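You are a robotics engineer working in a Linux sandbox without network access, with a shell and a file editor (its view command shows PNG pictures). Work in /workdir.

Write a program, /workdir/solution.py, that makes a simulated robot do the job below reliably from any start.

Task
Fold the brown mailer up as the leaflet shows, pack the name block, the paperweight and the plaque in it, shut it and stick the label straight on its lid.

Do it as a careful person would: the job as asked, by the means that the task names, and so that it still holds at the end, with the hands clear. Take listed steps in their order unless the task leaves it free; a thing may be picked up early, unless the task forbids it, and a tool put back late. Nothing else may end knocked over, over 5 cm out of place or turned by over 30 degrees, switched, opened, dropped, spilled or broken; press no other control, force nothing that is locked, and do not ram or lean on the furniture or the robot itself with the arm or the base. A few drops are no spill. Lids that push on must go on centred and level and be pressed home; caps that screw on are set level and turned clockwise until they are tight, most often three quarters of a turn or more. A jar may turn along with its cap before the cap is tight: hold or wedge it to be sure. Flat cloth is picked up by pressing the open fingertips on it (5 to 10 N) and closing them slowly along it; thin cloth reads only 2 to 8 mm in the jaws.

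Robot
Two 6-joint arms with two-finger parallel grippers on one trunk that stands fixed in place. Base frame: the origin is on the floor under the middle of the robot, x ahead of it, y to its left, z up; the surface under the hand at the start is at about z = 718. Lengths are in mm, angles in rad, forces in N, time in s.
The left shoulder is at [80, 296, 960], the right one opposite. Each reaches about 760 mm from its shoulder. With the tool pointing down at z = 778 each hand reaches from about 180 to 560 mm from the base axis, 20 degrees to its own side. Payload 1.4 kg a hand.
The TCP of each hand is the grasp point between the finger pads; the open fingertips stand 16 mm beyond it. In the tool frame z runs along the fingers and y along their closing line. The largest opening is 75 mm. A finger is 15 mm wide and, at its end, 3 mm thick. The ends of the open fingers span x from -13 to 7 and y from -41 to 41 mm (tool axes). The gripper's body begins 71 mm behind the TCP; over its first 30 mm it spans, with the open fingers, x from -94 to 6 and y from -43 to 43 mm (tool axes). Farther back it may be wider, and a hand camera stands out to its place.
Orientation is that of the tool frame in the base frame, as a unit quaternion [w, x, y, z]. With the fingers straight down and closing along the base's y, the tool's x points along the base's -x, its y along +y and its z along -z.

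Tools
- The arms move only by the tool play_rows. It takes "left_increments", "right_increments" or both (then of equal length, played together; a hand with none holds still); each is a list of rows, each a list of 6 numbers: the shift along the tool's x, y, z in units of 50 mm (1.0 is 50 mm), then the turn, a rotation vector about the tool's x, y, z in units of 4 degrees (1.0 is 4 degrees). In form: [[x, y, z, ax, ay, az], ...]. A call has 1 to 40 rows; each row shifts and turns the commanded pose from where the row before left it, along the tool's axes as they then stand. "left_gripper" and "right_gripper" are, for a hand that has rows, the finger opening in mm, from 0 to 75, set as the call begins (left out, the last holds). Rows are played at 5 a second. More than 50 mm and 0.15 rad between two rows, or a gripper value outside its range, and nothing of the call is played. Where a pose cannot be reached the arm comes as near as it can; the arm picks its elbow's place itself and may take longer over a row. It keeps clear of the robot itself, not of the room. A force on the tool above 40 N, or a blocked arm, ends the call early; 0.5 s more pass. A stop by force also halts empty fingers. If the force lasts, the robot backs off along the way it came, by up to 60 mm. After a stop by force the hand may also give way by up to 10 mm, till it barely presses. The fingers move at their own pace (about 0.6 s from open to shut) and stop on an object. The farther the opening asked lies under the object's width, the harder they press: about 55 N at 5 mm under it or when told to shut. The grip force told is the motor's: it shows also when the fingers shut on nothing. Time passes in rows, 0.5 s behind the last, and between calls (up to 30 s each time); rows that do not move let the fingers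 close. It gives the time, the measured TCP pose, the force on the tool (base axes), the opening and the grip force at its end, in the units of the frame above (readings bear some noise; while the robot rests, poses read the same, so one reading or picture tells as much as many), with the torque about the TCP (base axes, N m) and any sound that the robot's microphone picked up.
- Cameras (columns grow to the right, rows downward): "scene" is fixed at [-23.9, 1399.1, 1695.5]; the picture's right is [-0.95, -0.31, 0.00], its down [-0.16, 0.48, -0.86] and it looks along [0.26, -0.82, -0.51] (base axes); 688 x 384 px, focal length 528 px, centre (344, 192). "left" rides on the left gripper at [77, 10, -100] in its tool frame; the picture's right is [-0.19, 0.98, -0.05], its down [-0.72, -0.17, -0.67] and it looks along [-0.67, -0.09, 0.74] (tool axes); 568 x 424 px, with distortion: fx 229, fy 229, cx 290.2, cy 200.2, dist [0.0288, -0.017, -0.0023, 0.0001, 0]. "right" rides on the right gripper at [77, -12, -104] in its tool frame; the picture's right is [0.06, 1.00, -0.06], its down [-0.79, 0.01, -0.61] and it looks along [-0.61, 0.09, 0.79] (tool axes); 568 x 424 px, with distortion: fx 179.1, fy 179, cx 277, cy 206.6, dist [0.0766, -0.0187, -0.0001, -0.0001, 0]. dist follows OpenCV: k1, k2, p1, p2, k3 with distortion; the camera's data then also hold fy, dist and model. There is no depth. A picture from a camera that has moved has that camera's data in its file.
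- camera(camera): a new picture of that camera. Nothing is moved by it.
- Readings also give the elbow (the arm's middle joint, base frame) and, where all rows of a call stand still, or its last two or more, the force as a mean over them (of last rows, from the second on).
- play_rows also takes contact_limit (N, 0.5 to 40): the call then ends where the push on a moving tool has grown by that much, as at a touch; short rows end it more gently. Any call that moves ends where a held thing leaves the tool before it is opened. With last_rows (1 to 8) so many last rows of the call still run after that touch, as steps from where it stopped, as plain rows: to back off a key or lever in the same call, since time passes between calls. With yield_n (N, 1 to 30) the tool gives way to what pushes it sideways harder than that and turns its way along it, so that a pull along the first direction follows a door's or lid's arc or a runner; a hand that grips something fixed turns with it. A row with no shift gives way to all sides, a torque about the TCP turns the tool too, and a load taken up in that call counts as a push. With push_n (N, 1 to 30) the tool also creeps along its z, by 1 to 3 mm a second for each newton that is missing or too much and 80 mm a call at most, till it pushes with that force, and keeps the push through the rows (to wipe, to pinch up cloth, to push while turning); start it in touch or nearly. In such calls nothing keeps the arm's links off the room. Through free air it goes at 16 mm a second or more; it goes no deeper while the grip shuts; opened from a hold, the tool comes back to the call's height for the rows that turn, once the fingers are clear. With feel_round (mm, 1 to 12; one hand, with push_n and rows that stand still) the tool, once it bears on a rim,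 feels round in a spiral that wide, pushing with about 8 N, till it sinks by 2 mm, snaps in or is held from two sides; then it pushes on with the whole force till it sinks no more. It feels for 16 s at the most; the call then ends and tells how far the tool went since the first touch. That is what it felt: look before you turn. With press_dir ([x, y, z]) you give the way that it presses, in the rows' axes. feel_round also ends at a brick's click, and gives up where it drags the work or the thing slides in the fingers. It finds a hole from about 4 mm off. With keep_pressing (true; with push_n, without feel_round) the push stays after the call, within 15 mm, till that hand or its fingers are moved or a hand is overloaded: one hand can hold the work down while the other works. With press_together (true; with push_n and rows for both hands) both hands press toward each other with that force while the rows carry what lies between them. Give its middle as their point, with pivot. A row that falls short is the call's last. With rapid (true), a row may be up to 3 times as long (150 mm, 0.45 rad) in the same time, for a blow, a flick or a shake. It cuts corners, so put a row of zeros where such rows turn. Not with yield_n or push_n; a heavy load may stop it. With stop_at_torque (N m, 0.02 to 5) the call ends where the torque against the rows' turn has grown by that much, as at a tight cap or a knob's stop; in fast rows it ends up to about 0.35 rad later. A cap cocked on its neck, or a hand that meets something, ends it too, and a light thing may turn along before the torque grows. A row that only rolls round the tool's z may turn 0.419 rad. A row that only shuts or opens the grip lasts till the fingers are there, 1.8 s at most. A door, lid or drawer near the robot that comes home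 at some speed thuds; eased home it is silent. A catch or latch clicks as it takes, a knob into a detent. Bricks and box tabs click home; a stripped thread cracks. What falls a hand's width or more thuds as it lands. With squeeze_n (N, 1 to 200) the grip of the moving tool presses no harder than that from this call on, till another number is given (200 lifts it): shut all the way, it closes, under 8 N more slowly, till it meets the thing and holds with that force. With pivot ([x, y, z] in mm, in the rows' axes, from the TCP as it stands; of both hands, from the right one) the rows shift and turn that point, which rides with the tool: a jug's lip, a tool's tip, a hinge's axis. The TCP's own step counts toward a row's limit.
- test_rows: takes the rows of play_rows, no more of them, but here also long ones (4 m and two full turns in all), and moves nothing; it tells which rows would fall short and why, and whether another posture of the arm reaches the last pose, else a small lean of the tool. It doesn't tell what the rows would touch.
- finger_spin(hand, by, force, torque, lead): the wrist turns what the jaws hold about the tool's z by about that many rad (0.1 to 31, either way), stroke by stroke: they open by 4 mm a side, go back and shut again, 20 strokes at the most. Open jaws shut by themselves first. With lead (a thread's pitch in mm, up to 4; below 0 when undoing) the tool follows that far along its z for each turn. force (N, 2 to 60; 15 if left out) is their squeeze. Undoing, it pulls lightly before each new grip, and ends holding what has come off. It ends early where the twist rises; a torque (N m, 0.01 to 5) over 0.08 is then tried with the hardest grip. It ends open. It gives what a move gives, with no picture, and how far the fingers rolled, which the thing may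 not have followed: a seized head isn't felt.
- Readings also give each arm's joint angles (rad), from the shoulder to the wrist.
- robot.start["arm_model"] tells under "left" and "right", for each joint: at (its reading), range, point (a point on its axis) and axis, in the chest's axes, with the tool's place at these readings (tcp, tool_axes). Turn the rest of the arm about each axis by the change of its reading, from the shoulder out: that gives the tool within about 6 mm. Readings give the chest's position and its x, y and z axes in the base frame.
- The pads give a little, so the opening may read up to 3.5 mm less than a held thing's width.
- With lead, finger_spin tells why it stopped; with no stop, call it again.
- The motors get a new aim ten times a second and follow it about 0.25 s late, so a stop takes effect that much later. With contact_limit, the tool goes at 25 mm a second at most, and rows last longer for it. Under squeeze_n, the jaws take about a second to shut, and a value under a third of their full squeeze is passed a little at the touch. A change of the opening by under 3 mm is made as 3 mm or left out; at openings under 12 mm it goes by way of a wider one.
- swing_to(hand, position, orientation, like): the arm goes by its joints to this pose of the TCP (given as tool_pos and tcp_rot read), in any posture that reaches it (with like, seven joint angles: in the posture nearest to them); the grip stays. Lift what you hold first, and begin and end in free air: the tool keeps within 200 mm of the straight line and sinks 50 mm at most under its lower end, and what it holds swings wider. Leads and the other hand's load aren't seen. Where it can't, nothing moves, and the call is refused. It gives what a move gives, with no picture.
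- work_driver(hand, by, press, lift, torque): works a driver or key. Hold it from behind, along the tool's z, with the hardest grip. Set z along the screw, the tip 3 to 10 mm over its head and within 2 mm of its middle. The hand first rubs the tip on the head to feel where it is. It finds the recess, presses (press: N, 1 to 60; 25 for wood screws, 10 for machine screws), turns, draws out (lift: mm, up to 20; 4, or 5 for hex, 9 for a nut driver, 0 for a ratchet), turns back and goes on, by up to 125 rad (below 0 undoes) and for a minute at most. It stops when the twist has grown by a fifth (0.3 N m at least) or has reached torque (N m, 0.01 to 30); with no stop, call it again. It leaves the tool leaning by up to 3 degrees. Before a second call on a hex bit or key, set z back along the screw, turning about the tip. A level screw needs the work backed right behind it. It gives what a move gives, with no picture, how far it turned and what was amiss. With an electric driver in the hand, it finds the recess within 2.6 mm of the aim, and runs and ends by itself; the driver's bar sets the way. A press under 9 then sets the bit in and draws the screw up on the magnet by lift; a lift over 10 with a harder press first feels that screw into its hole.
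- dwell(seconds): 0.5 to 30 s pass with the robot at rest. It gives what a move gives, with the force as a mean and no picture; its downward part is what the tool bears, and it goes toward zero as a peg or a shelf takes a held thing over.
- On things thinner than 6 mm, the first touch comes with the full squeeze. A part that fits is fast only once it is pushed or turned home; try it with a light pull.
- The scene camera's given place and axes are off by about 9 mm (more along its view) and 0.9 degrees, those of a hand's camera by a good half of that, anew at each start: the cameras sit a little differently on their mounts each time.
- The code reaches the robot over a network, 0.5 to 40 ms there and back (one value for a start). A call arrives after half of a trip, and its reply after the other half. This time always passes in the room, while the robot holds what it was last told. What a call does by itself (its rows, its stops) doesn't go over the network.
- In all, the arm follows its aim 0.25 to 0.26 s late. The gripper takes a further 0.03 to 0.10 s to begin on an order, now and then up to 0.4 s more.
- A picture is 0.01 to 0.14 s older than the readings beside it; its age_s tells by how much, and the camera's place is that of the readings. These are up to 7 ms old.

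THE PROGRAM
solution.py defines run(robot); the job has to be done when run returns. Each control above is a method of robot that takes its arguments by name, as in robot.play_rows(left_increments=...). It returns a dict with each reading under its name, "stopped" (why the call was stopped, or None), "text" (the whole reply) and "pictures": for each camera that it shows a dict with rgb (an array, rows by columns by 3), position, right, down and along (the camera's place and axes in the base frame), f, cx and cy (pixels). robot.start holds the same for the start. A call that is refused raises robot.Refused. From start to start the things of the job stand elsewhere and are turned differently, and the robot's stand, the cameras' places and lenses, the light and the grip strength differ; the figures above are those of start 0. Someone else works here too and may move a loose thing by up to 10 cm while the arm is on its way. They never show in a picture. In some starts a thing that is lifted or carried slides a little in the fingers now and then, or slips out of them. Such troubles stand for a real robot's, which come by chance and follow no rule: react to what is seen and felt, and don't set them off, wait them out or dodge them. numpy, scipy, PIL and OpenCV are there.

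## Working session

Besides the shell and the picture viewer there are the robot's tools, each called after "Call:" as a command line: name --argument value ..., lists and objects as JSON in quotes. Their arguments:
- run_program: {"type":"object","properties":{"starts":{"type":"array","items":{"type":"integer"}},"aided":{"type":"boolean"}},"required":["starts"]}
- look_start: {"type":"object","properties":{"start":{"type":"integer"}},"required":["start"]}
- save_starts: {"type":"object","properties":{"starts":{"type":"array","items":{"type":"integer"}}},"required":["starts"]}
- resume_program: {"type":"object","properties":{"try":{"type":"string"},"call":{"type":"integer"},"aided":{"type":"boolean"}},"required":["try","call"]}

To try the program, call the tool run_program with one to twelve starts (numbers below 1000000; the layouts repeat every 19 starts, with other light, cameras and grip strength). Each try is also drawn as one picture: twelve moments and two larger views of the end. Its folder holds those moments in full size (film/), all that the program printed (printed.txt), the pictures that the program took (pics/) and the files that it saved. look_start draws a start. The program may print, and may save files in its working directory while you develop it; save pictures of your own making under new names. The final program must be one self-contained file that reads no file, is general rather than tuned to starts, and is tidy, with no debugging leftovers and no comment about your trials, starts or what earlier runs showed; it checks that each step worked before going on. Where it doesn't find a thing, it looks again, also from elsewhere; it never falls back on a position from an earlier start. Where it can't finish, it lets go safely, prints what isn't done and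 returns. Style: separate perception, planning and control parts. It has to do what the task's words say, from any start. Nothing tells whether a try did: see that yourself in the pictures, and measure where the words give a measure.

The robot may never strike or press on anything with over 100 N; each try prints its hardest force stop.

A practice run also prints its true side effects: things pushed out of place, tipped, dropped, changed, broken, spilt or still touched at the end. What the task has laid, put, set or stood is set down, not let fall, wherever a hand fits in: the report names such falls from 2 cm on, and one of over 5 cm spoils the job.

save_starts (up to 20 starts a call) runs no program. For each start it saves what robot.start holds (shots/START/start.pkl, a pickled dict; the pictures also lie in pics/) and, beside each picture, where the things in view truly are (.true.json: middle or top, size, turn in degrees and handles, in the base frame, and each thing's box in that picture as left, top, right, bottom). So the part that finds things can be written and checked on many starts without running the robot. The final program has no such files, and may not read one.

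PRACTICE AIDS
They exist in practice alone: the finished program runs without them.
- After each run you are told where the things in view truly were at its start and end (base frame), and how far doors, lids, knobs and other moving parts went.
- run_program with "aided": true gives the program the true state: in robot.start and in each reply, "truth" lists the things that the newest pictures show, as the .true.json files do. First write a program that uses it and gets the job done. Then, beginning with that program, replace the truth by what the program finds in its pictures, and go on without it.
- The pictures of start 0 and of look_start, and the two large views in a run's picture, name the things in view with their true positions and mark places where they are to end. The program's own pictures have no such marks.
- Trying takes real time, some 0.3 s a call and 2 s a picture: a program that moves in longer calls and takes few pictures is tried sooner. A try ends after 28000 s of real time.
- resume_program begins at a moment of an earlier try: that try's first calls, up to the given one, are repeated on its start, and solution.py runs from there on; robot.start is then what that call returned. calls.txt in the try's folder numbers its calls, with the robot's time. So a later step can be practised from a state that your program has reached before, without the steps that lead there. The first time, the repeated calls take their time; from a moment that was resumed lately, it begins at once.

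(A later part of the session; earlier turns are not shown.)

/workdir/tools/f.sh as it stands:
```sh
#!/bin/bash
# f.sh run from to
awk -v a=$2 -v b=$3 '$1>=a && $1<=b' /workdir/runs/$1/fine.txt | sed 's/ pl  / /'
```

Call:
run_program --starts '[63,64,67,68,70,58]' --aided true

```text
start 63: the program ran to its end; ended at 2413 s after 1012 calls; force stops 0; side effects: none; picture: runs/127_start63/film.png
truly, at the start (base frame, mm): brown mailer middle [243.0, -30.0, 719.0], turned -91.0 degrees; name block middle [233.0, 241.0, 726.0], turned -6.0 degrees; brown mailer inside top [247.0, -30.0, 720.0], turned -91.0 degrees; paperweight middle [455.0, 175.0, 725.0], turned 85.0 degrees; plaque middle [366.0, 205.0, 725.0], turned 28.0 degrees; label middle [338.0, -445.0, 792.0], turned -71.0 degrees; brown mailer right back ear middle [321.0, -139.0, 719.0], turned to 0.0 degrees (shut 90.0, open 0.0); brown mailer right lid wing middle [402.0, -129.0, 719.0], turned to 0.0 degrees (shut 90.0, open 0.0); brown mailer right wall top middle [240.0, -177.0, 719.0], turned to 0.0 degrees (shut 90.0, open 0.0); brown mailer right outer wall middle [241.0, -146.0, 719.0], turned to -0.0 degrees (shut 90.0, open 0.0); brown mailer right inner wall middle [240.0, -207.0, 719.0], turned to 0.0 degrees (shut 90.0, open 0.0); brown mailer back wall middle [324.0, -31.0, 719.0], turned to -0.0 degrees (shut 90.0, open 0.0); brown mailer lid middle [403.0, -32.0, 719.0], turned to -0.0 degrees (shut 90.0, open 0.0); brown mailer tuck flap middle [479.0, -33.0, 719.0], turned to -0.0 degrees (shut 90.0, open 0.0); brown mailer right front ear middle [161.0, -137.0, 719.0], turned to -0.0 degrees (shut 90.0, open 0.0); brown mailer left inner wall middle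 [245.0, 147.0, 719.0], turned to 0.0 degrees (shut 90.0, open 0.0)
truly, at the end (base frame, mm): brown mailer inside top [344.0, -1.0, 720.0], turned -71.0 degrees; label middle [349.0, -21.0, 773.0], turned -71.0 degrees; label feeder middle [378.0, -431.0, 755.0], turned -71.0 degrees; brown mailer left wall top middle [313.0, 78.0, 773.0], turned to 92.6 degrees (shut 90.0, open 0.0); brown mailer right wall top middle [369.0, -83.0, 774.0], turned to 87.8 degrees (shut 90.0, open 0.0); brown mailer left outer wall middle [312.0, 81.0, 746.0], turned to 89.5 degrees (shut 90.0, open 0.0); brown mailer left lid wing middle [316.0, 71.0, 751.0], turned to 88.9 degrees (shut 90.0, open 0.0); brown mailer left inner wall middle [314.0, 75.0, 746.0], turned to 86.7 degrees (shut 90.0, open 0.0); brown mailer right outer wall middle [370.0, -86.0, 746.0], turned to 89.5 degrees (shut 90.0, open 0.0); brown mailer right inner wall middle [367.0, -79.0, 747.0], turned to 91.4 degrees (shut 90.0, open 0.0); brown mailer right lid wing middle [366.0, -74.0, 751.0], turned to 91.9 degrees (shut 90.0, open 0.0); brown mailer front wall middle [290.0, -20.0, 746.0], turned to 89.4 degrees (shut 90.0, open 0.0); brown mailer tuck flap middle [293.0, -19.0, 745.0], turned to 88.0 degrees (shut 90.0, open 0.0); brown mailer lid middle [341.0, -2.0, 771.0], turned to 91.5 degrees (shut 90.0, open 0.0)
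truly, parts that move: brown mailer right back ear turns from 90 (shut) to 0 (open) degrees: 0 at the start, -27.9 to 146.1 on the way, 89.5 at the end; brown mailer right lid wing turns from 90 (shut) to 0 (open) degrees: 0 at the start, -0.4 to 155.7 on the way, 91.9 at the end; brown mailer right wall top turns from 90 (shut) to 0 (open) degrees: 0 at the start, 0 to 107.6 on the way, 87.8 at the end; brown mailer right outer wall turns from 90 (shut) to 0 (open) degrees: -0 at the start, -0 to 90.5 on the way, 89.5 at the end; brown mailer right inner wall turns from 90 (shut) to 0 (open) degrees: 0 at the start, -0.6 to 109.7 on the way, 91.4 at the end; brown mailer back wall turns from 90 (shut) to 0 (open) degrees: -0 at the start, -0 to 146.8 on the way, 91.1 at the end; brown mailer lid turns from 90 (shut) to 0 (open) degrees: -0 at the start, -38 to 91.5 on the way, 91.5 at the end; brown mailer tuck flap turns from 90 (shut) to 0 (open) degrees: -0 at the start, -1.3 to 137.1 on the way, 88 at the end

start 64: the program ran to its end; ended at 2186 s after 930 calls; force stops 1, the hardest at 41 N; side effects: none; picture: runs/127_start64/film.png
truly, at the start (base frame, mm): brown mailer middle [394.0, 45.0, 721.0], turned -142.0 degrees; name block middle [310.0, 250.0, 729.0], turned 92.0 degrees; brown mailer inside top [396.0, 42.0, 723.0], turned -142.0 degrees; paperweight middle [392.0, 349.0, 728.0], turned -152.0 degrees; plaque middle [484.0, 423.0, 728.0], turned 45.0 degrees; label middle [491.0, -299.0, 795.0], turned -91.0 degrees; brown mailer left front ear middle [430.0, 174.0, 721.0], turned to -0.0 degrees (shut 90.0, open 0.0); brown mailer front wall middle [344.0, 108.0, 721.0], turned to 0.0 degrees (shut 90.0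, open 0.0); brown mailer left wall top middle [510.0, 135.0, 721.0], turned to 0.0 degrees (shut 90.0, open 0.0); brown mailer left inner wall middle [534.0, 154.0, 721.0], turned to 0.0 degrees (shut 90.0, open 0.0); brown mailer left outer wall middle [485.0, 116.0, 721.0], turned to -0.0 degrees (shut 90.0, open 0.0); label feeder middle [534.0, -300.0, 757.0], turned -91.0 degrees; brown mailer right lid wing middle [416.0, -142.0, 721.0], turned to 0.0 degrees (shut 90.0, open 0.0); brown mailer right front ear middle [259.0, 41.0, 721.0], turned to -0.0 degrees (shut 90.0, open 0.0); brown mailer left back ear middle [528.0, 49.0, 721.0], turned to 0.0 degrees (shut 90.0, open 0.0); brown mailer right back ear middle [357.0, -85.0, 721.0], turned to 0.0 degrees (shut 90.0, open 0.0)
truly, at the end (base frame, mm): brown mailer middle [428.0, 29.0, 721.0], turned -61.0 degrees; label middle [443.0, 9.0, 776.0], turned -63.0 degrees; brown mailer left wall top middle [387.0, 104.0, 776.0], turned to 94.3 degrees (shut 90.0, open 0.0); label feeder middle [534.0, -300.0, 757.0], turned -91.0 degrees; brown mailer left outer wall middle [386.0, 107.0, 749.0], turned to 89.5 degrees (shut 90.0, open 0.0); brown mailer left lid wing middle [392.0, 96.0, 754.0], turned to 91.6 degrees (shut 90.0, open 0.0); brown mailer left inner wall middle [389.0, 101.0, 749.0], turned to 84.9 degrees (shut 90.0, open 0.0); brown mailer right wall top middle [468.0, -46.0, 776.0], turned to 91.1 degrees (shut 90.0, open 0.0); brown mailer lid middle [428.0, 29.0, 774.0], turned to 91.4 degrees (shut 90.0, open 0.0)
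truly, parts that move: brown mailer left front ear turns from 90 (shut) to 0 (open) degrees: -0 at the start, -41.9 to 155.8 on the way, 89.5 at the end; brown mailer front wall turns from 90 (shut) to 0 (open) degrees: 0 at the start, 0 to 150 on the way, 89.3 at the end; brown mailer left wall top turns from 90 (shut) to 0 (open) degrees: 0 at the start, -0.2 to 109.6 on the way, 94.3 at the end; brown mailer left inner wall turns from 90 (shut) to 0 (open) degrees: 0 at the start, 0 to 104.7 on the way, 84.9 at the end; brown mailer left outer wall turns from 90 (shut) to 0 (open) degrees: -0 at the start, -0 to 90.5 on the way, 89.5 at the end; brown mailer right lid wing turns from 90 (shut) to 0 (open) degrees: 0 at the start, -0.1 to 166.6 on the way, 92.1 at the end; brown mailer right front ear turns from 90 (shut) to 0 (open) degrees: -0 at the start, -41.9 to 148.3 on the way, 89.5 at the end; brown mailer left back ear turns from 90 (shut) to 0 (open) degrees: 0 at the start, -24.9 to 145.7 on the way, 89.5 at the end

start 67: the program ran to its end; ended at 2296 s after 977 calls; force stops 1, the hardest at 40 N; side effects: none; picture: runs/127_start67/film.png
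truly, at the start (base frame, mm): brown mailer middle [321.0, -77.0, 727.0], turned -104.0 degrees; name block middle [330.0, 171.0, 734.0], turned -35.0 degrees; brown mailer inside top [325.0, -78.0, 728.0], turned -104.0 degrees; paperweight middle [588.0, -34.0, 733.0], turned -159.0 degrees; plaque middle [451.0, 144.0, 733.0], turned 52.0 degrees; label middle [234.0, -475.0, 801.0], turned -115.0 degrees; brown mailer right back ear middle [372.0, -201.0, 727.0], turned to 0.0 degrees (shut 90.0, open 0.0); brown mailer left wall top middle [357.0, 66.0, 727.0], turned to 0.0 degrees (shut 90.0, open 0.0); brown mailer left outer wall middle [349.0, 36.0, 727.0], turned to -0.0 degrees (shut 90.0, open 0.0); brown mailer left inner wall middle [364.0, 95.0, 727.0], turned to 0.0 degrees (shut 90.0, open 0.0); brown mailer right outer wall middle [293.0, -189.0, 727.0], turned to -0.0 degrees (shut 90.0, open 0.0); brown mailer left front ear middle [270.0, 47.0, 727.0], turned to -0.0 degrees (shut 90.0, open 0.0); brown mailer right wall top middle [286.0, -219.0, 727.0], turned to 0.0 degrees (shut 90.0, open 0.0); brown mailer right inner wall middle [278.0, -249.0, 727.0], turned to 0.0 degrees (shut 90.0, open 0.0); brown mailer back wall middle [400.0, -96.0, 727.0], turned to -0.0 degrees (shut 90.0, open 0.0); brown mailer right lid wing middle [454.0, -210.0, 727.0], turned to 0.0 degrees (shut 90.0, open 0.0)
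truly, at the end (base frame, mm): label middle [430.0, -18.0, 781.0], turned -72.0 degrees; label feeder middle [273.0, -493.0, 763.0], turned -115.0 degrees; leaflet middle [595.0, -379.0, 858.0], turned -126.0 degrees; brown mailer left wall top middle [395.0, 83.0, 782.0], turned to 94.0 degrees (shut 90.0, open 0.0); brown mailer left outer wall middle [394.0, 86.0, 755.0], turned to 89.5 degrees (shut 90.0, open 0.0); brown mailer right wall top middle [453.0, -77.0, 782.0], turned to 92.3 degrees (shut 90.0, open 0.0); brown mailer left lid wing middle [398.0, 76.0, 760.0], turned to 89.6 degrees (shut 90.0, open 0.0); brown mailer left inner wall middle [396.0, 80.0, 754.0], turned to 85.3 degrees (shut 90.0, open 0.0); brown mailer right outer wall middle [454.0, -80.0, 755.0], turned to 89.5 degrees (shut 90.0, open 0.0); brown mailer right inner wall middle [451.0, -74.0, 755.0], turned to 86.9 degrees (shut 90.0, open 0.0); brown mailer right lid wing middle [450.0, -67.0, 760.0], turned to 95.7 degrees (shut 90.0, open 0.0); brown mailer front wall middle [373.0, -15.0, 754.0], turned to 89.3 degrees (shut 90.0, open 0.0); brown mailer tuck flap middle [376.0, -14.0, 753.0], turned to 88.1 degrees (shut 90.0, open 0.0)
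truly, parts that move: brown mailer right back ear turns from 90 (shut) to 0 (open) degrees: 0 at the start, -18.7 to 149 on the way, 89.5 at the end; brown mailer left wall top turns from 90 (shut) to 0 (open) degrees: 0 at the start, 0 to 109.9 on the way, 94 at the end; brown mailer left outer wall turns from 90 (shut) to 0 (open) degrees: -0 at the start, -0 to 90.5 on the way, 89.5 at the end; brown mailer left inner wall turns from 90 (shut) to 0 (open) degrees: 0 at the start, 0 to 109.7 on the way, 85.3 at the end; brown mailer right outer wall turns from 90 (shut) to 0 (open) degrees: -0 at the start, -0 to 90.6 on the way, 89.5 at the end; brown mailer left front ear turns from 90 (shut) to 0 (open) degrees: -0 at the start, -31.6 to 158 on the way, 89.5 at the end; brown mailer right wall top turns from 90 (shut) to 0 (open) degrees: 0 at the start, 0 to 110.1 on the way, 92.3 at the end; brown mailer right inner wall turns from 90 (shut) to 0 (open) degrees: 0 at the start, 0 to 110.3 on the way, 86.9 at the end

start 68: the program ran to its end; ended at 2332 s after 980 calls; force stops 3, the hardest at 40 N; side effects: none; picture: runs/127_start68/film.png
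truly, at the start (base frame, mm): brown mailer middle [315.0, -92.0, 713.0], turned -105.0 degrees; name block middle [281.0, 161.0, 721.0], turned 94.0 degrees; brown mailer inside top [319.0, -93.0, 715.0], turned -105.0 degrees; paperweight middle [530.0, 44.0, 720.0], turned -143.0 degrees; plaque middle [645.0, 91.0, 720.0], turned -23.0 degrees; label middle [280.0, -502.0, 787.0], turned -77.0 degrees; brown mailer right back ear middle [363.0, -218.0, 713.0], turned to 0.0 degrees (shut 90.0, open 0.0); brown mailer right lid wing middle [444.0, -229.0, 713.0], turned to 0.0 degrees (shut 90.0, open 0.0); brown mailer right wall top middle [276.0, -234.0, 713.0], turned to 0.0 degrees (shut 90.0, open 0.0); brown mailer right inner wall middle [267.0, -263.0, 713.0], turned to 0.0 degrees (shut 90.0, open 0.0); brown mailer right outer wall middle [284.0, -204.0, 713.0], turned to -0.0 degrees (shut 90.0, open 0.0); brown mailer back wall middle [393.0, -114.0, 713.0], turned to -0.0 degrees (shut 90.0, open 0.0); brown mailer lid middle [469.0, -135.0, 713.0], turned to -0.0 degrees (shut 90.0, open 0.0); brown mailer right front ear middle [209.0, -175.0, 713.0], turned to -0.0 degrees (shut 90.0, open 0.0); label feeder middle [322.0, -492.0, 749.0], turned -77.0 degrees; brown mailer tuck flap middle [542.0, -155.0, 713.0], turned to -0.0 degrees (shut 90.0, open 0.0)
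truly, at the end (base frame, mm): brown mailer inside top [394.0, -58.0, 715.0], turned -80.0 degrees; label middle [394.0, -81.0, 768.0], turned -80.0 degrees; label feeder middle [322.0, -492.0, 749.0], turned -77.0 degrees; brown mailer right wall top middle [405.0, -142.0, 768.0], turned to 91.4 degrees (shut 90.0, open 0.0); brown mailer right outer wall middle [406.0, -145.0, 741.0], turned to 89.5 degrees (shut 90.0, open 0.0); brown mailer right lid wing middle [404.0, -133.0, 746.0], turned to 92.2 degrees (shut 90.0, open 0.0); brown mailer right inner wall middle [405.0, -138.0, 741.0], turned to 87.9 degrees (shut 90.0, open 0.0); brown mailer front wall middle [337.0, -68.0, 740.0], turned to 89.3 degrees (shut 90.0, open 0.0); brown mailer tuck flap middle [340.0, -67.0, 740.0], turned to 88.1 degrees (shut 90.0, open 0.0); brown mailer lid middle [391.0, -58.0, 766.0], turned to 91.4 degrees (shut 90.0, open 0.0); brown mailer left wall top middle [375.0, 26.0, 768.0], turned to 89.4 degrees (shut 90.0, open 0.0); brown mailer left outer wall middle [375.0, 29.0, 741.0], turned to 89.5 degrees (shut 90.0, open 0.0)
truly, parts that move: brown mailer right back ear turns from 90 (shut) to 0 (open) degrees: 0 at the start, -46.4 to 148 on the way, 89.5 at the end; brown mailer right lid wing turns from 90 (shut) to 0 (open) degrees: 0 at the start, -0.2 to 156.2 on the way, 92.2 at the end; brown mailer right wall top turns from 90 (shut) to 0 (open) degrees: 0 at the start, 0 to 102.9 on the way, 91.4 at the end; brown mailer right inner wall turns from 90 (shut) to 0 (open) degrees: 0 at the start, 0 to 109.8 on the way, 87.9 at the end; brown mailer right outer wall turns from 90 (shut) to 0 (open) degrees: -0 at the start, -0 to 90.5 on the way, 89.5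 at the end; brown mailer back wall turns from 90 (shut) to 0 (open) degrees: -0 at the start, -0 to 151.2 on the way, 91.1 at the end; brown mailer lid turns from 90 (shut) to 0 (open) degrees: -0 at the start, -48.3 to 91.5 on the way, 91.4 at the end; brown mailer right front ear turns from 90 (shut) to 0 (open) degrees: -0 at the start, -33 to 150 on the way, 89.5 at the end

start 70: the program ran to its end; ended at 2546 s after 1072 calls; force stops 0; side effects: none; picture: runs/127_start70/film.png
truly, at the start (base frame, mm): brown mailer middle [316.0, 127.0, 730.0], turned -135.0 degrees; name block middle [207.0, 340.0, 738.0], turned 72.0 degrees; brown mailer inside top [319.0, 124.0, 732.0], turned -135.0 degrees; paperweight middle [376.0, 382.0, 737.0], turned -75.0 degrees; plaque middle [269.0, 448.0, 737.0], turned 128.0 degrees; label middle [390.0, -197.0, 804.0], turned -90.0 degrees; brown mailer right back ear middle [295.0, -6.0, 730.0], turned to 0.0 degrees (shut 90.0, open 0.0); brown mailer right outer wall middle [234.0, 46.0, 730.0], turned to -0.0 degrees (shut 90.0, open 0.0); brown mailer right wall top middle [212.0, 24.0, 730.0], turned to -0.0 degrees (shut 90.0, open 0.0); brown mailer right inner wall middle [190.0, 2.0, 730.0], turned to -0.0 degrees (shut 90.0, open 0.0); brown mailer right lid wing middle [361.0, -56.0, 730.0], turned to 0.0 degrees (shut 90.0, open 0.0); brown mailer back wall middle [373.0, 70.0, 730.0], turned to -0.0 degrees (shut 90.0, open 0.0); brown mailer right front ear middle [183.0, 108.0, 730.0], turned to -0.0 degrees (shut 90.0, open 0.0); brown mailer lid middle [429.0, 13.0, 730.0], turned to -0.0 degrees (shut 90.0, open 0.0); brown mailer front wall middle [259.0, 185.0,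 730.0], turned to 0.0 degrees (shut 90.0, open 0.0); brown mailer left front ear middle [337.0, 260.0, 730.0], turned to -0.0 degrees (shut 90.0, open 0.0)
truly, at the end (base frame, mm): brown mailer middle [360.0, 110.0, 730.0], turned -75.0 degrees; name block middle [377.0, 136.0, 741.0], turned -74.0 degrees; brown mailer inside top [364.0, 111.0, 732.0], turned -75.0 degrees; paperweight middle [371.0, 69.0, 740.0], turned 52.0 degrees; plaque middle [333.0, 125.0, 740.0], turned -74.0 degrees; label middle [390.0, -197.0, 804.0], turned -90.0 degrees; brown mailer left lid wing middle [391.0, 216.0, 839.0], turned to 32.6 degrees (shut 90.0, open 0.0); brown mailer left wall top middle [337.0, 192.0, 786.0], turned to 88.1 degrees (shut 90.0, open 0.0); brown mailer tuck flap middle [448.0, 134.0, 907.0], turned to -1.4 degrees (shut 90.0, open 0.0); brown mailer left outer wall middle [336.0, 195.0, 758.0], turned to 89.5 degrees (shut 90.0, open 0.0); brown mailer lid middle [426.0, 128.0, 835.0], turned to -18.2 degrees (shut 90.0, open 0.0); label feeder middle [433.0, -197.0, 766.0], turned -90.0 degrees; brown mailer front wall middle [308.0, 95.0, 758.0], turned to 90.3 degrees (shut 90.0, open 0.0); brown mailer back wall middle [411.0, 124.0, 758.0], turned to 90.7 degrees (shut 90.0, open 0.0); brown mailer right lid wing middle [428.0, 48.0, 842.0], turned to 87.1 degrees (shut 90.0, open 0.0); brown mailer right wall top middle [382.0, 27.0, 786.0], turned to 89.8 degrees (shut 90.0, open 0.0)
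truly, parts that move: brown mailer right back ear turns from 90 (shut) to 0 (open) degrees: 0 at the start, -39.8 to 146.9 on the way, 89.5 at the end; brown mailer right outer wall turns from 90 (shut) to 0 (open) degrees: -0 at the start, -0 to 90.5 on the way, 89.5 at the end; brown mailer right wall top turns from 90 (shut) to 0 (open) degrees: -0 at the start, -0.2 to 108.1 on the way, 89.8 at the end; brown mailer right inner wall turns from 90 (shut) to 0 (open) degrees: -0 at the start, -1.7 to 110.7 on the way, 89.4 at the end; brown mailer right lid wing turns from 90 (shut) to 0 (open) degrees: 0 at the start, 0 to 147.2 on the way, 87.1 at the end; brown mailer back wall turns from 90 (shut) to 0 (open) degrees: -0 at the start, -0 to 149.5 on the way, 90.7 at the end; brown mailer right front ear turns from 90 (shut) to 0 (open) degrees: -0 at the start, -27.9 to 149.3 on the way, 89.5 at the end; brown mailer lid turns from 90 (shut) to 0 (open) degrees: -0 at the start, -59.6 to 18.8 on the way, -18.2 at the end

start 58: the program ran to its end; ended at 2248 s after 970 calls; force stops 3, the hardest at 40 N; side effects: none; picture: runs/127_start58/film.png
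truly, at the start (base frame, mm): brown mailer middle [268.0, 51.0, 714.0], turned -99.0 degrees; name block middle [263.0, 327.0, 722.0], turned -121.0 degrees; brown mailer inside top [272.0, 50.0, 716.0], turned -99.0 degrees; paperweight middle [461.0, 191.0, 721.0], turned -138.0 degrees; plaque middle [355.0, 290.0, 721.0], turned -44.0 degrees; label middle [353.0, -410.0, 788.0], turned -89.0 degrees; brown mailer right outer wall middle [250.0, -64.0, 714.0], turned to -0.0 degrees (shut 90.0, open 0.0); brown mailer right wall top middle [246.0, -94.0, 714.0], turned to 0.0 degrees (shut 90.0, open 0.0); brown mailer right back ear middle [330.0, -68.0, 714.0], turned to 0.0 degrees (shut 90.0, open 0.0); brown mailer right inner wall middle [241.0, -124.0, 714.0], turned to 0.0 degrees (shut 90.0, open 0.0); brown mailer right front ear middle [173.0, -44.0, 714.0], turned to -0.0 degrees (shut 90.0, open 0.0); brown mailer back wall middle [348.0, 39.0, 714.0], turned to -0.0 degrees (shut 90.0, open 0.0); brown mailer front wall middle [188.0, 63.0, 714.0], turned to 0.0 degrees (shut 90.0, open 0.0); brown mailer left inner wall middle [295.0, 226.0, 714.0], turned to 0.0 degrees (shut 90.0, open 0.0); brown mailer left wall top middle [290.0, 196.0, 714.0], turned to 0.0 degrees (shut 90.0, open 0.0); brown mailer right lid wing middle [413.0, -69.0, 714.0], turned to 0.0 degrees (shut 90.0, open 0.0)
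truly, at the end (base frame, mm): label middle [426.0, -60.0, 769.0], turned -74.0 degrees; label feeder middle [395.0, -409.0, 750.0], turned -89.0 degrees; brown mailer right wall top middle [446.0, -121.0, 769.0], turned to 88.4 degrees (shut 90.0, open 0.0); brown mailer right outer wall middle [447.0, -125.0, 742.0], turned to 89.5 degrees (shut 90.0, open 0.0); brown mailer right lid wing middle [444.0, -113.0, 747.0], turned to 91.0 degrees (shut 90.0, open 0.0); brown mailer right inner wall middle [445.0, -118.0, 742.0], turned to 90.8 degrees (shut 90.0, open 0.0); brown mailer left wall top middle [399.0, 42.0, 769.0], turned to 86.3 degrees (shut 90.0, open 0.0); brown mailer front wall middle [371.0, -54.0, 741.0], turned to 89.3 degrees (shut 90.0, open 0.0); brown mailer tuck flap middle [374.0, -54.0, 740.0], turned to 88.1 degrees (shut 90.0, open 0.0); brown mailer lid middle [423.0, -39.0, 767.0], turned to 91.4 degrees (shut 90.0, open 0.0); brown mailer left outer wall middle [398.0, 46.0, 742.0], turned to 89.5 degrees (shut 90.0, open 0.0); brown mailer left inner wall middle [400.0, 39.0, 743.0], turned to 92.9 degrees (shut 90.0, open 0.0); brown mailer left lid wing middle [402.0, 33.0, 747.0], turned to 93.5 degrees (shut 90.0, open 0.0)
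truly, parts that move: brown mailer right outer wall turns from 90 (shut) to 0 (open) degrees: -0 at the start, -0 to 90.5 on the way, 89.5 at the end; brown mailer right wall top turns from 90 (shut) to 0 (open) degrees: 0 at the start, 0 to 110.1 on the way, 88.4 at the end; brown mailer right back ear turns from 90 (shut) to 0 (open) degrees: 0 at the start, -28.1 to 144.5 on the way, 89.5 at the end; brown mailer right inner wall turns from 90 (shut) to 0 (open) degrees: 0 at the start, -1.5 to 111.8 on the way, 90.8 at the end; brown mailer right front ear turns from 90 (shut) to 0 (open) degrees: -0 at the start, -22.9 to 152 on the way, 89.5 at the end; brown mailer back wall turns from 90 (shut) to 0 (open) degrees: -0 at the start, -0 to 146.9 on the way, 91.1 at the end; brown mailer front wall turns from 90 (shut) to 0 (open) degrees: 0 at the start, 0 to 144.4 on the way, 89.3 at the end; brown mailer left inner wall turns from 90 (shut) to 0 (open) degrees: 0 at the start, -0.1 to 111.1 on the way, 92.9 at the end
```

```bash
cd /workdir; for s in 63 64 67 68 70 58; do echo "== $s"; tail -1 runs/127_start$s/log.txt | cut -c1-520; grep -E "^!!|^>.*(force|short)" runs/127_start$s/log.txt | cut -c1-130; done
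```

```text
== 63
END 1 m m m m m 2 3 4 m 5 6 7 8 9 10 11 12 13 14 15 16 17 m 18 19 20 !903 the lid does not go down 21 22 DONE [341,-2,-71] f89 b91 l92 t88 rfe90 rbe90 rw92 ro90 rt88 ri91 lfe90 lbe90 lw89 lo90 lt93 li87 nam[-27,34,10,0,0] pla[-19,0,9,180,0] pap[39,31,9,-73,0] lab[21,1,54,0,3] n1012 sim2413 real3017
!! 903 the lid does not go down @ fold:83 shut_lid:345 expect:241
== 64
END 1 2 m m 3 4 m 5 6 7 8 9 10 11 12 13 14 15 16 17 m 18 19 20 21 22 DONE [428,29,-61] f89 b91 l91 t88 rfe90 rbe90 rw92 ro90 rt91 ri88 lfe90 lbe90 lw92 lo90 lt94 li85 nam[-19,23,11,0,0] pla[-18,-18,10,180,0] pap[45,-5,10,124,0] lab[25,3,55,-2,3] n930 sim2186 real2589
> 149 stopped in row 20 (right hand): the force on the tool passed its limit at 41 N (the readings are from after the stop); the c
== 67
END 1 m m m 2 3 4 m 5 6 7 8 9 10 11 12 13 14 15 16 17 m 18 19 20 21 22 DONE [424,3,-70] f89 b91 l91 t88 rfe90 rbe90 rw96 ro90 rt92 ri87 lfe90 lbe90 lw90 lo90 lt94 li85 nam[-17,23,10,0,0] pla[-20,-20,9,-1,0] pap[46,-1,9,-20,0] lab[22,-2,54,-2,3] n977 sim2296 real2885
> 487 stopped in row 2 (left hand): the force on the tool passed its limit at 40 N (the readings are from after the stop); the com
== 68
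END 1 m m m m 2 3 4 m 5 6 7 8 9 10 11 12 13 14 15 16 17 m 18 19 20 21 22 DONE [390,-58,-80] f89 b91 l91 t88 rfe90 rbe90 rw92 ro90 rt91 ri88 lfe90 lbe90 lw92 lo90 lt89 li90 nam[-20,28,11,-179,0] pla[-19,-16,10,179,0] pap[39,-2,10,-105,0] lab[23,0,55,0,3] n980 sim2332 real2967
> 516 stopped in row 4 (left hand): the force on the tool passed its limit at 40 N (the readings are from after the stop); the com
> 521 stopped in row 2 (left hand): the force on the tool passed its limit at 40 N (the readings are from after the stop); the com
> 565 stopped in row 5 (right hand): the force on the tool passed its limit at 40 N (the readings are from after the stop); the co
== 70
END 1 m m m m m 2 m 3 4 m 5 6 7 8 9 10 m 11 12 13 14 15 m 16 17 m 18 !1071 could not crimp the left wing: it does n STOP could not crimp the left wing: it does not stay as it should [360,110,-75] f90 b91 l-18 rfe90 rbe90 rw87 ro90 rt90 ri89 lfe90 lbe90 lw33 lo90 lt88 li91 nam[-21,23,11,1,0] pla[-21,-22,10,1,0] pap[42,0,10,127,0] lab[304,-50,74,-15,0] n1072 sim2546 real2998
!! 1071 could not crimp the left wing: it does not stay as it should @ complete:46
== 58
END 1 m m 2 3 m 4 5 6 7 m 8 9 10 11 12 !565 the fingers missed their hold 13 14 15 16 17 m 18 19 20 21 22 DONE [423,-40,-74] f89 b91 l91 t88 rfe90 rbe90 rw91 ro90 rt88 ri91 lfe90 lbe90 lw94 lo90 lt86 li93 nam[-21,23,11,178,0] pla[-22,-24,10,-2,0] pap[42,-5,10,139,0] lab[20,-3,55,0,3] n970 sim2248 real2767
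> 475 stopped in row 2 (left hand): the force on the tool passed its limit at 40 N (the readings are from after the stop); the com
> 521 stopped in row 4 (right hand): the force on the tool passed its limit at 40 N (the readings are from after the stop); the co
> 526 stopped in row 1 (right hand): the force on the tool passed its limit at 40 N (the readings are from after the stop); the co
!! 565 the fingers missed their hold @ carry:137 pick_up:28 grip:195 expect:241
```

View /workdir/runs/127_start64/film.png

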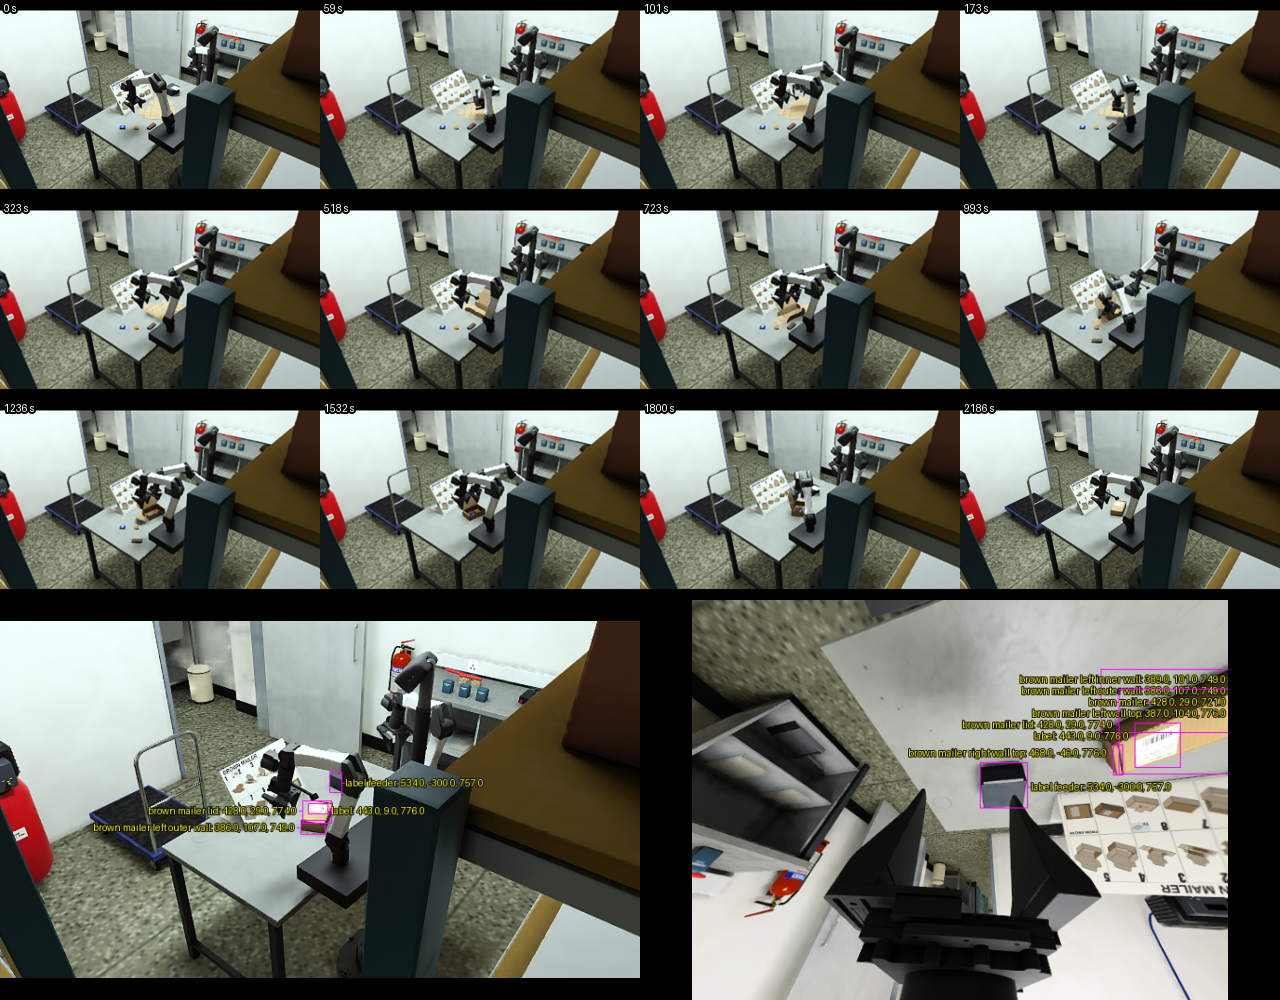

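```bash
cd /workdir; python tools/l.py 127_start70 15 | cut -c1-900; grep -n "fold" runs/127_start70/log.txt | tail -4; echo; tools/f.sh 127_start68 510 528; tools/f.sh 127_start64 148 153; tools/f.sh 127_start63 897 905; tools/f.sh 127_start58 558 566; grep "spot 5[5-7]" runs/127_start58/log.txt
```

```text
== 127_start70
S15@785 M785 l-1[30,-53,27]>[300,140,-100] =[304,144,-99] err[1,0,0,0] F809 r+1[50]r0 =[305,144,-99] f90 b90 rw55 err[1,0,0,0]
S16@843 F843 r+1[55]r0 =[309,149,-97] l-27 rw57 err[1,0,0,0] F876 r+1[55]r1 =[311,153,-95] rw87 err[1,0,0,0]
S17@909 M909 l-1[30,-53,27]>[340,120,-70] =[341,121,-70] err[0,-1,0,0] F933 l-1[50]r0 =[343,121,-69] lw54 err[0,-1,0,0]
S18@966 F966 l-1[65]r0 > 977 stopped in row 4 (left hand): the held thing left the tool; the commanded pose is no > 981 stopped in row 4 (left hand): the held thing left the tool; the commanded pose is no =[350,116,-71] l-21 ri90 lw35 err[0,0,0,0] F1004 l-1[65]r1 > 1016 stopped in row 4 (left hand): the held thing left the tool; the commanded pose is n =[354,115,-72] lw31 err[1,-1,0,-1] F1039 l-1[55]r0 =[360,110,-75] l-18 err[1,-1,0,-1] !! 1071 could not crimp the left wing: it does not stay as it should @ complete:46
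144:fold 933 l-1 bend_wing[50] r0 + r+1 grip_wall[9] r0
149:fold 966 l-1 crimp_wing[65] r0 + r+1 grip_wall[9] r0
155:fold 1004 l-1 crimp_wing[65] r0 + r+1 grip_wall[9] r1
160:fold 1039 l-1 crimp_wing[55] r1 + r+1 grip_wall[9] r0

510 r[133,-27,71] d[0,0,1] F[1,-4,1] g72 ro47
511 r[61,-28,74] d[-4,-1,2] F[5,-4,3] g72 rbe90 ro90
512 r[71,-27,64] d[-5,0,2] F[1,1,-2] g44
513 r[68,-13,44] d[-3,-10,-2] F[5,-4,3] g44 rt99 ri10
514 r[72,-9,38] d[-4,-6,-1] F[2,-3,4] g38 ri22
515 r[75,-4,22] d[-3,-1,-1] F[1,-2,3] g33 ri46
516 r[83,-6,23] d[-5,-2,-3] F[1,-1,4] g8/60 f87 rt71 ri109 x420
517 sw  y9
518 sw 
519 r[85,-3,24] d[-3,-1,-2] F[-6,4,-3] g8/60
520 r[84,-6,24] d[-3,-3,0] F[9,-2,4] g10/60 rt78 ri103
521 r[85,-6,25] d[-2,-3,0] F[3,-3,0] g13 rt81 ri99
522 sw 
523 sw 
524 r[85,-6,24] d[-2,-4,-1] F[4,-1,6] g11/50
525 r[90,-7,17] d[3,-4,6] F[3,-6,31] g10/44
526 r[86,-3,14] d[-1,0,0] F[-2,2,-2] g20 ri97
527 r[88,-6,69] d[1,-3,-1] F[0,1,-2] g20
528 r[84,-6,67] d[0,-4,-1] F[2,-2,2] g0
148 r[10,98,23] d[-1,0,-1] F[0,1,4] g0
149 r[13,25,25] d[0,1,4] F[-2,2,3] g0 b142 l-32 rbe-20 lbe-20 x384 y53 yaw180
150 sw  b140 l-31 rbe-17 lbe-17
151 sw  b144 l-35 rbe-22 lbe-22
152 r[13,24,22] d[1,0,1] F[4,11,15] g0 rbe-24 lbe-24
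153 dw 
897 l[-10,20,115] d[-5,8,-6] F[3,2,2] g52 l8 t107
898 l[-8,32,114] d[-3,14,-3] F[3,3,2] g44/51 b91 l-1 t119 x415 y-11 yaw-70
899 l[-8,10,73] d[-1,4,5] F[-1,0,7] g36/4 l41 t137 x400 y-18
900 l[-6,26,85] d[1,30,10] F[-6,2,16] g41/40 l4 t120 x397 y-20
901 l[-11,37,48] d[-1,49,14] F[-7,6,25] g41/40 b89 l38 x402 tilt24
902 l[-6,47,37] d[6,44,15] F[-1,6,12] g41/40 l51 x389 y-28 yaw-72 tilt39
903 l[-5,41,92] d[-6,-3,-5] F[1,1,-4] g41/39 l-2 x341 y-14 tilt1
904 sw 
905 sw 
558 l[-278,-163,26] d[0,2,0] F[-1,0,2] g62
560 l[-278,-164,-1] d[0,1,0] F[-1,3,8] g62
561 l[-277,-164,-1] d[0,1,0] F[-1,2,1] g62
562 l[-276,-167,4] d[1,-3,1] F[0,0,-2] g62
563 l[-276,-167,4] d[1,-2,1] F[-1,1,-1] g0
564 l[-276,-167,4] d[1,-2,1] F[-1,0,-1] g0
565 l[-276,-167,68] d[2,-2,0] F[-1,1,-2] g0
566 sw 
spot 554 name block True [256,325,59] e[2,-2,0]
spot 557 name block False [256,325,59] e[-70,-72,2]
spot 559 name block False [256,325,59] e[-70,-72,2]
spot 579 name block True [328,394,58] e[2,-3,0]
```

```bash
cd /workdir; tools/f.sh 127_start70 850 862;  tools/f.sh 127_start70 974 987; tools/f.sh 127_start70 1011 1019; tools/f.sh 127_start70 1047 1054; echo; tools/f.sh 127_start63 894 897; grep -n "glance 8[89]\|glance 97\|glance 85" runs/127_start63/log.txt runs/127_start70/log.txt | cut -c1-90; grep "^> \(89\|90\)" runs/127_start63/log.txt | cut -c1-100; grep -E " t1[0-9][0-9]" runs/127_start6[3478]/fine.txt | cut -c14-130 | head -24
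```

```text
850 l[-44,-55,26] d[3,1,0] F[-2,1,12] g3/50
851 r[499,54,277] d[1,-4,0] F[-1,0,0] g38
852 r[127,65,87] d[1,-2,0] F[1,-1,1] g38
854 r[75,61,82] d[14,10,-7] F[14,-1,4] g38/2 rw77 x314 y154 yaw-93
855 r[79,54,79] d[17,2,-11] F[8,-3,-1] g26/10 rw70
856 r[85,46,76] d[17,-7,-14] F[8,-2,2] g16/27 rw61 x319 y157 yaw-90
857 dw  rw59
858 r[74,35,76] d[14,-1,-12] F[3,3,-2] g66 rw71 x316 y154 yaw-93
859 r[113,38,90] d[0,-1,3] F[-2,3,-1] g66 rw57 x312 y151 yaw-96
860 r[113,38,90] d[0,-1,3] F[-1,2,-1] g66
861 r[138,38,138] d[1,0,-1] F[-2,1,-2] g66
862 l[-42,-55,28] d[2,1,1] F[1,-1,2] g2/49 x309 y149 yaw-98
974 l[-126,61,90] d[0,1,0] F[1,-2,1] g38
976 l[-71,59,89] d[-8,14,-2] F[-11,2,2] g38 l-30 ri90 lw62 x357 y111 yaw-76
977 l[-77,54,85] d[-13,7,-9] F[-2,0,0] g23 f91 l-20 lw44
978 sw  x359
979 sw 
980 l[-75,52,84] d[-11,6,-9] F[-7,0,2] g23/3
981 l[-70,57,82] d[-9,0,-10] F[-1,-1,1] g15 l-12 lw24 x356 yaw-74
982 sw  l-10 lw18
983 sw  lw17
984 l[-65,57,87] d[-5,0,-6] F[-1,1,-1] g11
985 dw 
986 l[-60,39,87] d[-2,4,-3] F[-3,3,-1] g66 l-15 lw35
987 l[-115,33,93] d[0,-1,1] F[1,-2,1] g66 x353 y113
1011 l[-249,5,278] d[-1,-1,0] F[1,-1,-1] g38
1012 l[-125,56,95] d[0,1,1] F[-1,1,1] g38
1014 l[-42,53,98] d[4,2,5] F[-4,-1,2] g38 l-11 lw38 x354
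1015 l[-46,55,96] d[0,0,0] F[0,-2,2] g24 l-10 lw32
1016 l[-51,58,96] d[-2,-2,0] F[0,1,-1] g11 lw16 y114 yaw-73
1017 sw 
1018 sw 
1019 l[-50,59,96] d[-2,-1,0] F[-2,1,3] g11/2
1047 l[-126,56,94] d[-1,1,-1] F[-1,0,1] g38
1049 l[-55,49,97] d[1,8,3] F[-11,-1,4] g38 l-10 lw43 x364 y108 yaw-78
1050 l[-58,52,98] d[-2,8,2] F[-7,3,4] g22 l-7 lw33
1051 l[-58,58,98] d[-1,8,1] F[-5,-2,5] g11 lw19
1052 dw 
1053 l[-56,36,96] d[-2,7,1] F[-6,1,1] g66 l-10 lw31
1054 l[-112,26,95] d[-1,-2,0] F[0,0,0] g66 lw33 x361 yaw-76

894 l[-389,-29,288] d[-1,-2,1] F[0,1,1] g52
895 l[-1,87,209] d[3,0,1] F[-2,-3,1] g52
897 l[-10,20,115] d[-5,8,-6] F[3,2,2] g52 l8 t107
runs/127_start63/log.txt:150:glance 896 l err[1,1,0,-1]
runs/127_start63/log.txt:165:glance 977 l err[0,1,0,-1]
runs/127_start70/log.txt:134:glance 853 r err[2,-1,1,-1]
runs/127_start70/log.txt:137:glance 880 l err[1,0,0,0]
runs/127_start70/log.txt:138:glance 886 r err[1,2,1,0]
runs/127_start70/log.txt:151:glance 975 l err[0,-2,0,-1]
t63/fine.txt:871 pl  l[-45,73,152] d[-1,-1,-1] F[-1,-2,5] g2/36 l-27 t103
t63/fine.txt:897 pl  l[-10,20,115] d[-5,8,-6] F[3,2,2] g52 l8 t107
t63/fine.txt:898 pl  l[-8,32,114] d[-3,14,-3] F[3,3,2] g44/51 b91 l-1 t119 x415 y-11 yaw-70
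t63/fine.txt:899 pl  l[-8,10,73] d[-1,4,5] F[-1,0,7] g36/4 l41 t137 x400 y-18
t63/fine.txt:900 pl  l[-6,26,85] d[1,30,10] F[-6,2,16] g41/40 l4 t120 x397 y-20
t63/fine.txt:919 pl  l[4,17,118] d[-1,5,-3] F[-1,-1,2] g52 l23 t122
t63/fine.txt:920 pl  l[5,10,116] d[0,9,-2] F[3,2,0] g36/2 t129
t63/fine.txt:921 pl  l[4,-23,69] d[0,2,2] F[-2,0,4] g36/4 b91 l66 t126 x339
t63/fine.txt:922 pl  l[4,-34,75] d[0,5,0] F[-3,0,2] g44 l71 t103
t64/fine.txt:811 pl  l[-46,68,155] d[0,-1,1] F[-1,-2,6] g2/35 l-23 t100
t64/fine.txt:837 pl  l[-5,11,120] d[-1,-1,-1] F[1,-2,6] g52/2 l34 t118
t64/fine.txt:838 pl  l[-4,6,117] d[0,7,-1] F[2,0,3] g35 l26 t127 x433 y29
t64/fine.txt:839 pl  l[-4,-26,67] d[-1,1,-1] F[-1,0,4] g35/3 l69 t124 x430
t64/fine.txt:840 pl  l[-3,-35,75] d[-1,4,-1] F[-3,-1,2] g44 l74 t101 x428
t67/fine.txt:857 pl  l[-45,69,154] d[0,-2,0] F[1,-2,5] g2/35 l-24 t101
t67/fine.txt:883 pl  l[-6,16,119] d[-2,4,-2] F[0,-1,5] g52 l26 t122
t67/fine.txt:884 pl  l[-5,8,117] d[-1,9,-1] F[3,2,1] g36/2 l24 t128 x428
t67/fine.txt:885 pl  l[-5,-26,71] d[-2,2,2] F[1,2,3] g36/4 l66 t126 x425
t67/fine.txt:886 pl  l[-5,-36,74] d[-2,5,-2] F[-3,-1,3] g44 l74 t102
t68/fine.txt:860 pl  l[-49,72,153] d[-2,1,-1] F[0,-2,4] g2/36 l-26 t102
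t68/fine.txt:885 pl  r[7,3,118] d[1,1,-3] F[-1,2,4] g52 l32 t111 x392 y-58
t68/fine.txt:886 pl  r[4,-2,117] d[-1,10,-1] F[0,2,0] g35/2 b91 t119 x396
t68/fine.txt:887 pl  r[6,-35,68] d[0,0,0] F[0,2,4] g36/3 l70 t110 x391
t68/fine.txt:888 pl  r[6,-42,77] d[0,7,1] F[0,-2,3] g44 f89 l73 t101
```

```bash
cd /workdir; grep -c "spot.*True" runs/1{08,27}_start*/log.txt | cut -d: -f2 | paste -sd+ | bc; grep "spot.*False" runs/1{08,27}_start*/log.txt | cut -c6-100; grep -E "g3[6-9].* [rl]w[0-9]+" runs/1{08,27}_start*/fine.txt | cut -c6-120;  grep -E "g(7|8|9|1[0-9])(/[0-9]+)? .*[rl]w1[0-9]+" runs/127_start*/fine.txt | cut -c6-120; for s in 63 64 67 68 58; do python tools/l.py 127_start$s 15 | grep -E "^S1[5-9]" | grep -oE "^S1.|[rl]w[0-9]+| t[0-9]+| l-?[0-9]+ " | tr '\n' ' '; echo; done
```

```text
108_start60/log.txt:spot 504 name block False [371,528,-1] e[1,-1,0]
108_start61/log.txt:spot 600 paperweight False [498,550,27] e[-45,57,0]
108_start61/log.txt:spot 657 plaque False [645,380,-77] e[7,-4,-1]
108_start62/log.txt:spot 213 name block False [560,248,152] e[3,-3,0]
108_start62/log.txt:spot 215 name block False [560,248,152] e[-13,-59,-5]
127_start58/log.txt:spot 557 name block False [256,325,59] e[-70,-72,2]
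127_start58/log.txt:spot 559 name block False [256,325,59] e[-70,-72,2]
127_start63/log.txt:spot 85 plaque False [361,206,-153] e[1,-1,-1]
127_start64/log.txt:spot 577 paperweight False [394,342,84] e[1,-2,0]
127_start67/log.txt:spot 83 plaque False [447,138,53] e[-3,-1,1]
127_start67/log.txt:spot 85 plaque False [447,138,53] e[-3,-1,1]
127_start67/log.txt:spot 658 plaque False [630,300,-120] e[5,-2,1]
127_start68/log.txt:spot 117 plaque False [649,88,157] e[0,3,1]
127_start68/log.txt:spot 598 name block False [275,323,60] e[-4,-2,0]
127_start68/log.txt:spot 600 name block False [275,323,60] e[-4,-2,0]
127_start70/log.txt:spot 115 name block False [202,340,72] e[-2,-1,0]
127_start70/log.txt:spot 117 name block False [202,340,72] e[-2,-1,0]
127_start70/log.txt:spot 728 paperweight False [376,602,50] e[-1,-4,0]
108_start59/fine.txt:816 pl  r[65,63,92] d[7,15,-1] F[12,0,3] g38/2 rw115 x507 y90 yaw-95
108_start59/fine.txt:849 pl  r[67,56,96] d[7,12,1] F[12,-3,3] g38/2 l-26 rw104 x513 y97 yaw-93
108_start59/fine.txt:882 pl  r[60,58,99] d[4,12,4] F[11,-3,3] g38/2 l-20 rw120 x516 y98 yaw-92
108_start59/fine.txt:971 pl  l[-69,58,96] d[-4,13,2] F[-10,-2,4] g38 l-21 lw119 x487 y93 yaw-66
108_start60/fine.txt:673 pl  r[65,59,96] d[4,12,2] F[13,-1,4] g38/2 l-20 rw121 x425 y114 yaw-91
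108_start60/fine.txt:765 pl  l[-64,55,98] d[-3,13,2] F[-12,0,4] g38/2 lw120 x427 y35 yaw-65
108_start61/fine.txt:727 pl  r[67,59,91] d[5,11,0] F[13,-2,4] g38/2 l-26 rw122 x379 y157 yaw-92
108_start61/fine.txt:817 pl  l[-64,58,96] d[-4,16,2] F[-15,1,5] g38/3 lw125 x368 y-28 yaw-76
108_start62/fine.txt:677 pl  r[64,54,99] d[6,12,3] F[13,-2,4] g38/2 rw119 x438 y64 yaw-94
108_start62/fine.txt:766 pl  l[-65,50,100] d[-3,14,3] F[-13,-1,4] g38/3 lw121 x408 y-17 yaw-76
127_start58/fine.txt:719 pl  r[67,59,92] d[7,11,-1] F[9,-1,2] g38 l-24 rw120 x428 y55 yaw-87
127_start58/fine.txt:811 pl  l[-63,58,98] d[-4,17,3] F[-14,0,4] g38/3 f90 lw124 x420 y-45 yaw-76
127_start63/fine.txt:745 pl  r[64,57,97] d[3,12,2] F[11,1,3] g38 rw120 li87 x450 y94 yaw-95
127_start63/fine.txt:834 pl  l[-64,52,98] d[-4,12,2] F[-12,0,5] g38/2 lw119 x435 y-9 yaw-75
127_start64/fine.txt:682 pl  r[63,55,101] d[4,16,5] F[14,-2,6] g38/2 rw122 x427 y117 yaw-94
127_start64/fine.txt:774 pl  l[-64,51,100] d[-3,14,3] F[-14,0,7] g38/2 ri88 lw120 x434 y23 yaw-66
127_start67/fine.txt:728 pl  r[65,54,98] d[6,11,3] F[12,-2,4] g38/2 l-16 rw120 x444 y82 yaw-93
127_start67/fine.txt:820 pl  l[-65,53,98] d[-4,11,2] F[-13,-1,4] g38/2 lw119 x429 y-2 yaw-75
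127_start68/fine.txt:734 pl  r[64,57,92] d[5,12,0] F[10,-2,2] g39/2 l-21 rw119 x422 y19 yaw-93
127_start68/fine.txt:823 pl  l[-66,55,95] d[-6,12,1] F[-10,-2,4] g38/2 f91 l-19 lw119 x388 y-64 yaw-85
127_start70/fine.txt:854 pl  r[75,61,82] d[14,10,-7] F[14,-1,4] g38/2 rw77 x314 y154 yaw-93
127_start70/fine.txt:887 pl  r[69,65,89] d[9,16,-3] F[15,0,5] g38/2 l-31 rw122 x316 y159 yaw-91
127_start70/fine.txt:976 pl  l[-71,59,89] d[-8,14,-2] F[-11,2,2] g38 l-30 ri90 lw62 x357 y111 yaw-76
127_start70/fine.txt:1014 pl  l[-42,53,98] d[4,2,5] F[-4,-1,2] g38 l-11 lw38 x354
127_start70/fine.txt:1049 pl  l[-55,49,97] d[1,8,3] F[-11,-1,4] g38 l-10 lw43 x364 y108 yaw-78
127_start58/fine.txt:721 pl  r[70,62,94] d[9,6,-1] F[2,2,0] g12/7 f90 l-16 rw157
127_start58/fine.txt:813 pl  l[-68,63,99] d[-7,13,3] F[-5,1,4] g14/9 l-16 lw156
127_start58/fine.txt:816 pl  l[-68,61,99] d[-6,12,3] F[-4,0,1] g12/6 lw159
127_start63/fine.txt:747 pl  r[68,60,95] d[6,7,-1] F[7,0,2] g11/4 l-12 rw156
127_start63/fine.txt:836 pl  l[-68,60,96] d[-7,11,-1] F[-3,0,1] g14 lw147
127_start64/fine.txt:684 pl  r[68,64,102] d[8,16,5] F[5,-2,1] g12/4 rw159
127_start64/fine.txt:776 pl  l[-68,60,100] d[-5,15,2] F[-3,-1,2] g14 lw150
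127_start67/fine.txt:730 pl  r[70,64,98] d[10,12,2] F[2,0,0] g11/5 rw160
127_start67/fine.txt:822 pl  l[-68,59,97] d[-7,8,-1] F[-1,3,0] g12/3 f91 lw154
127_start68/fine.txt:736 pl  r[68,60,93] d[8,6,-1] F[6,-3,2] g11/4 l-13 rw156
127_start68/fine.txt:825 pl  l[-70,62,96] d[-8,10,0] F[-4,2,2] g13/5 lw156
127_start68/fine.txt:828 pl  l[-70,62,96] d[-7,10,0] F[-5,0,1] g12/4 lw158
127_start70/fine.txt:889 pl  r[74,66,86] d[12,8,-7] F[11,-2,5] g12/4 l-25 rw147
127_start70/fine.txt:1016 pl  l[-51,58,96] d[-2,-2,0] F[0,1,-1] g11 lw16 y114 yaw-73
127_start70/fine.txt:1051 pl  l[-58,58,98] d[-1,8,1] F[-5,-2,5] g11 lw19
S15 rw54 S16  l-16  rw92 S17 lw54 S18 lw88 S19  t60 
S15 rw54 S16  l-13  rw92 S17 lw55 S18 lw92 S19  t59 
S15 rw54 S16  l-15  rw96 S17 lw55 S18 lw90 S19  t59 
S15 rw54 S16  l-21  rw92 S17 lw55 S18 lw92 S19  l-19  
S15 rw54 S16  l-23  rw91 S17 lw55 S18 lw94 S19  l-19  bash: bc: command not found
```

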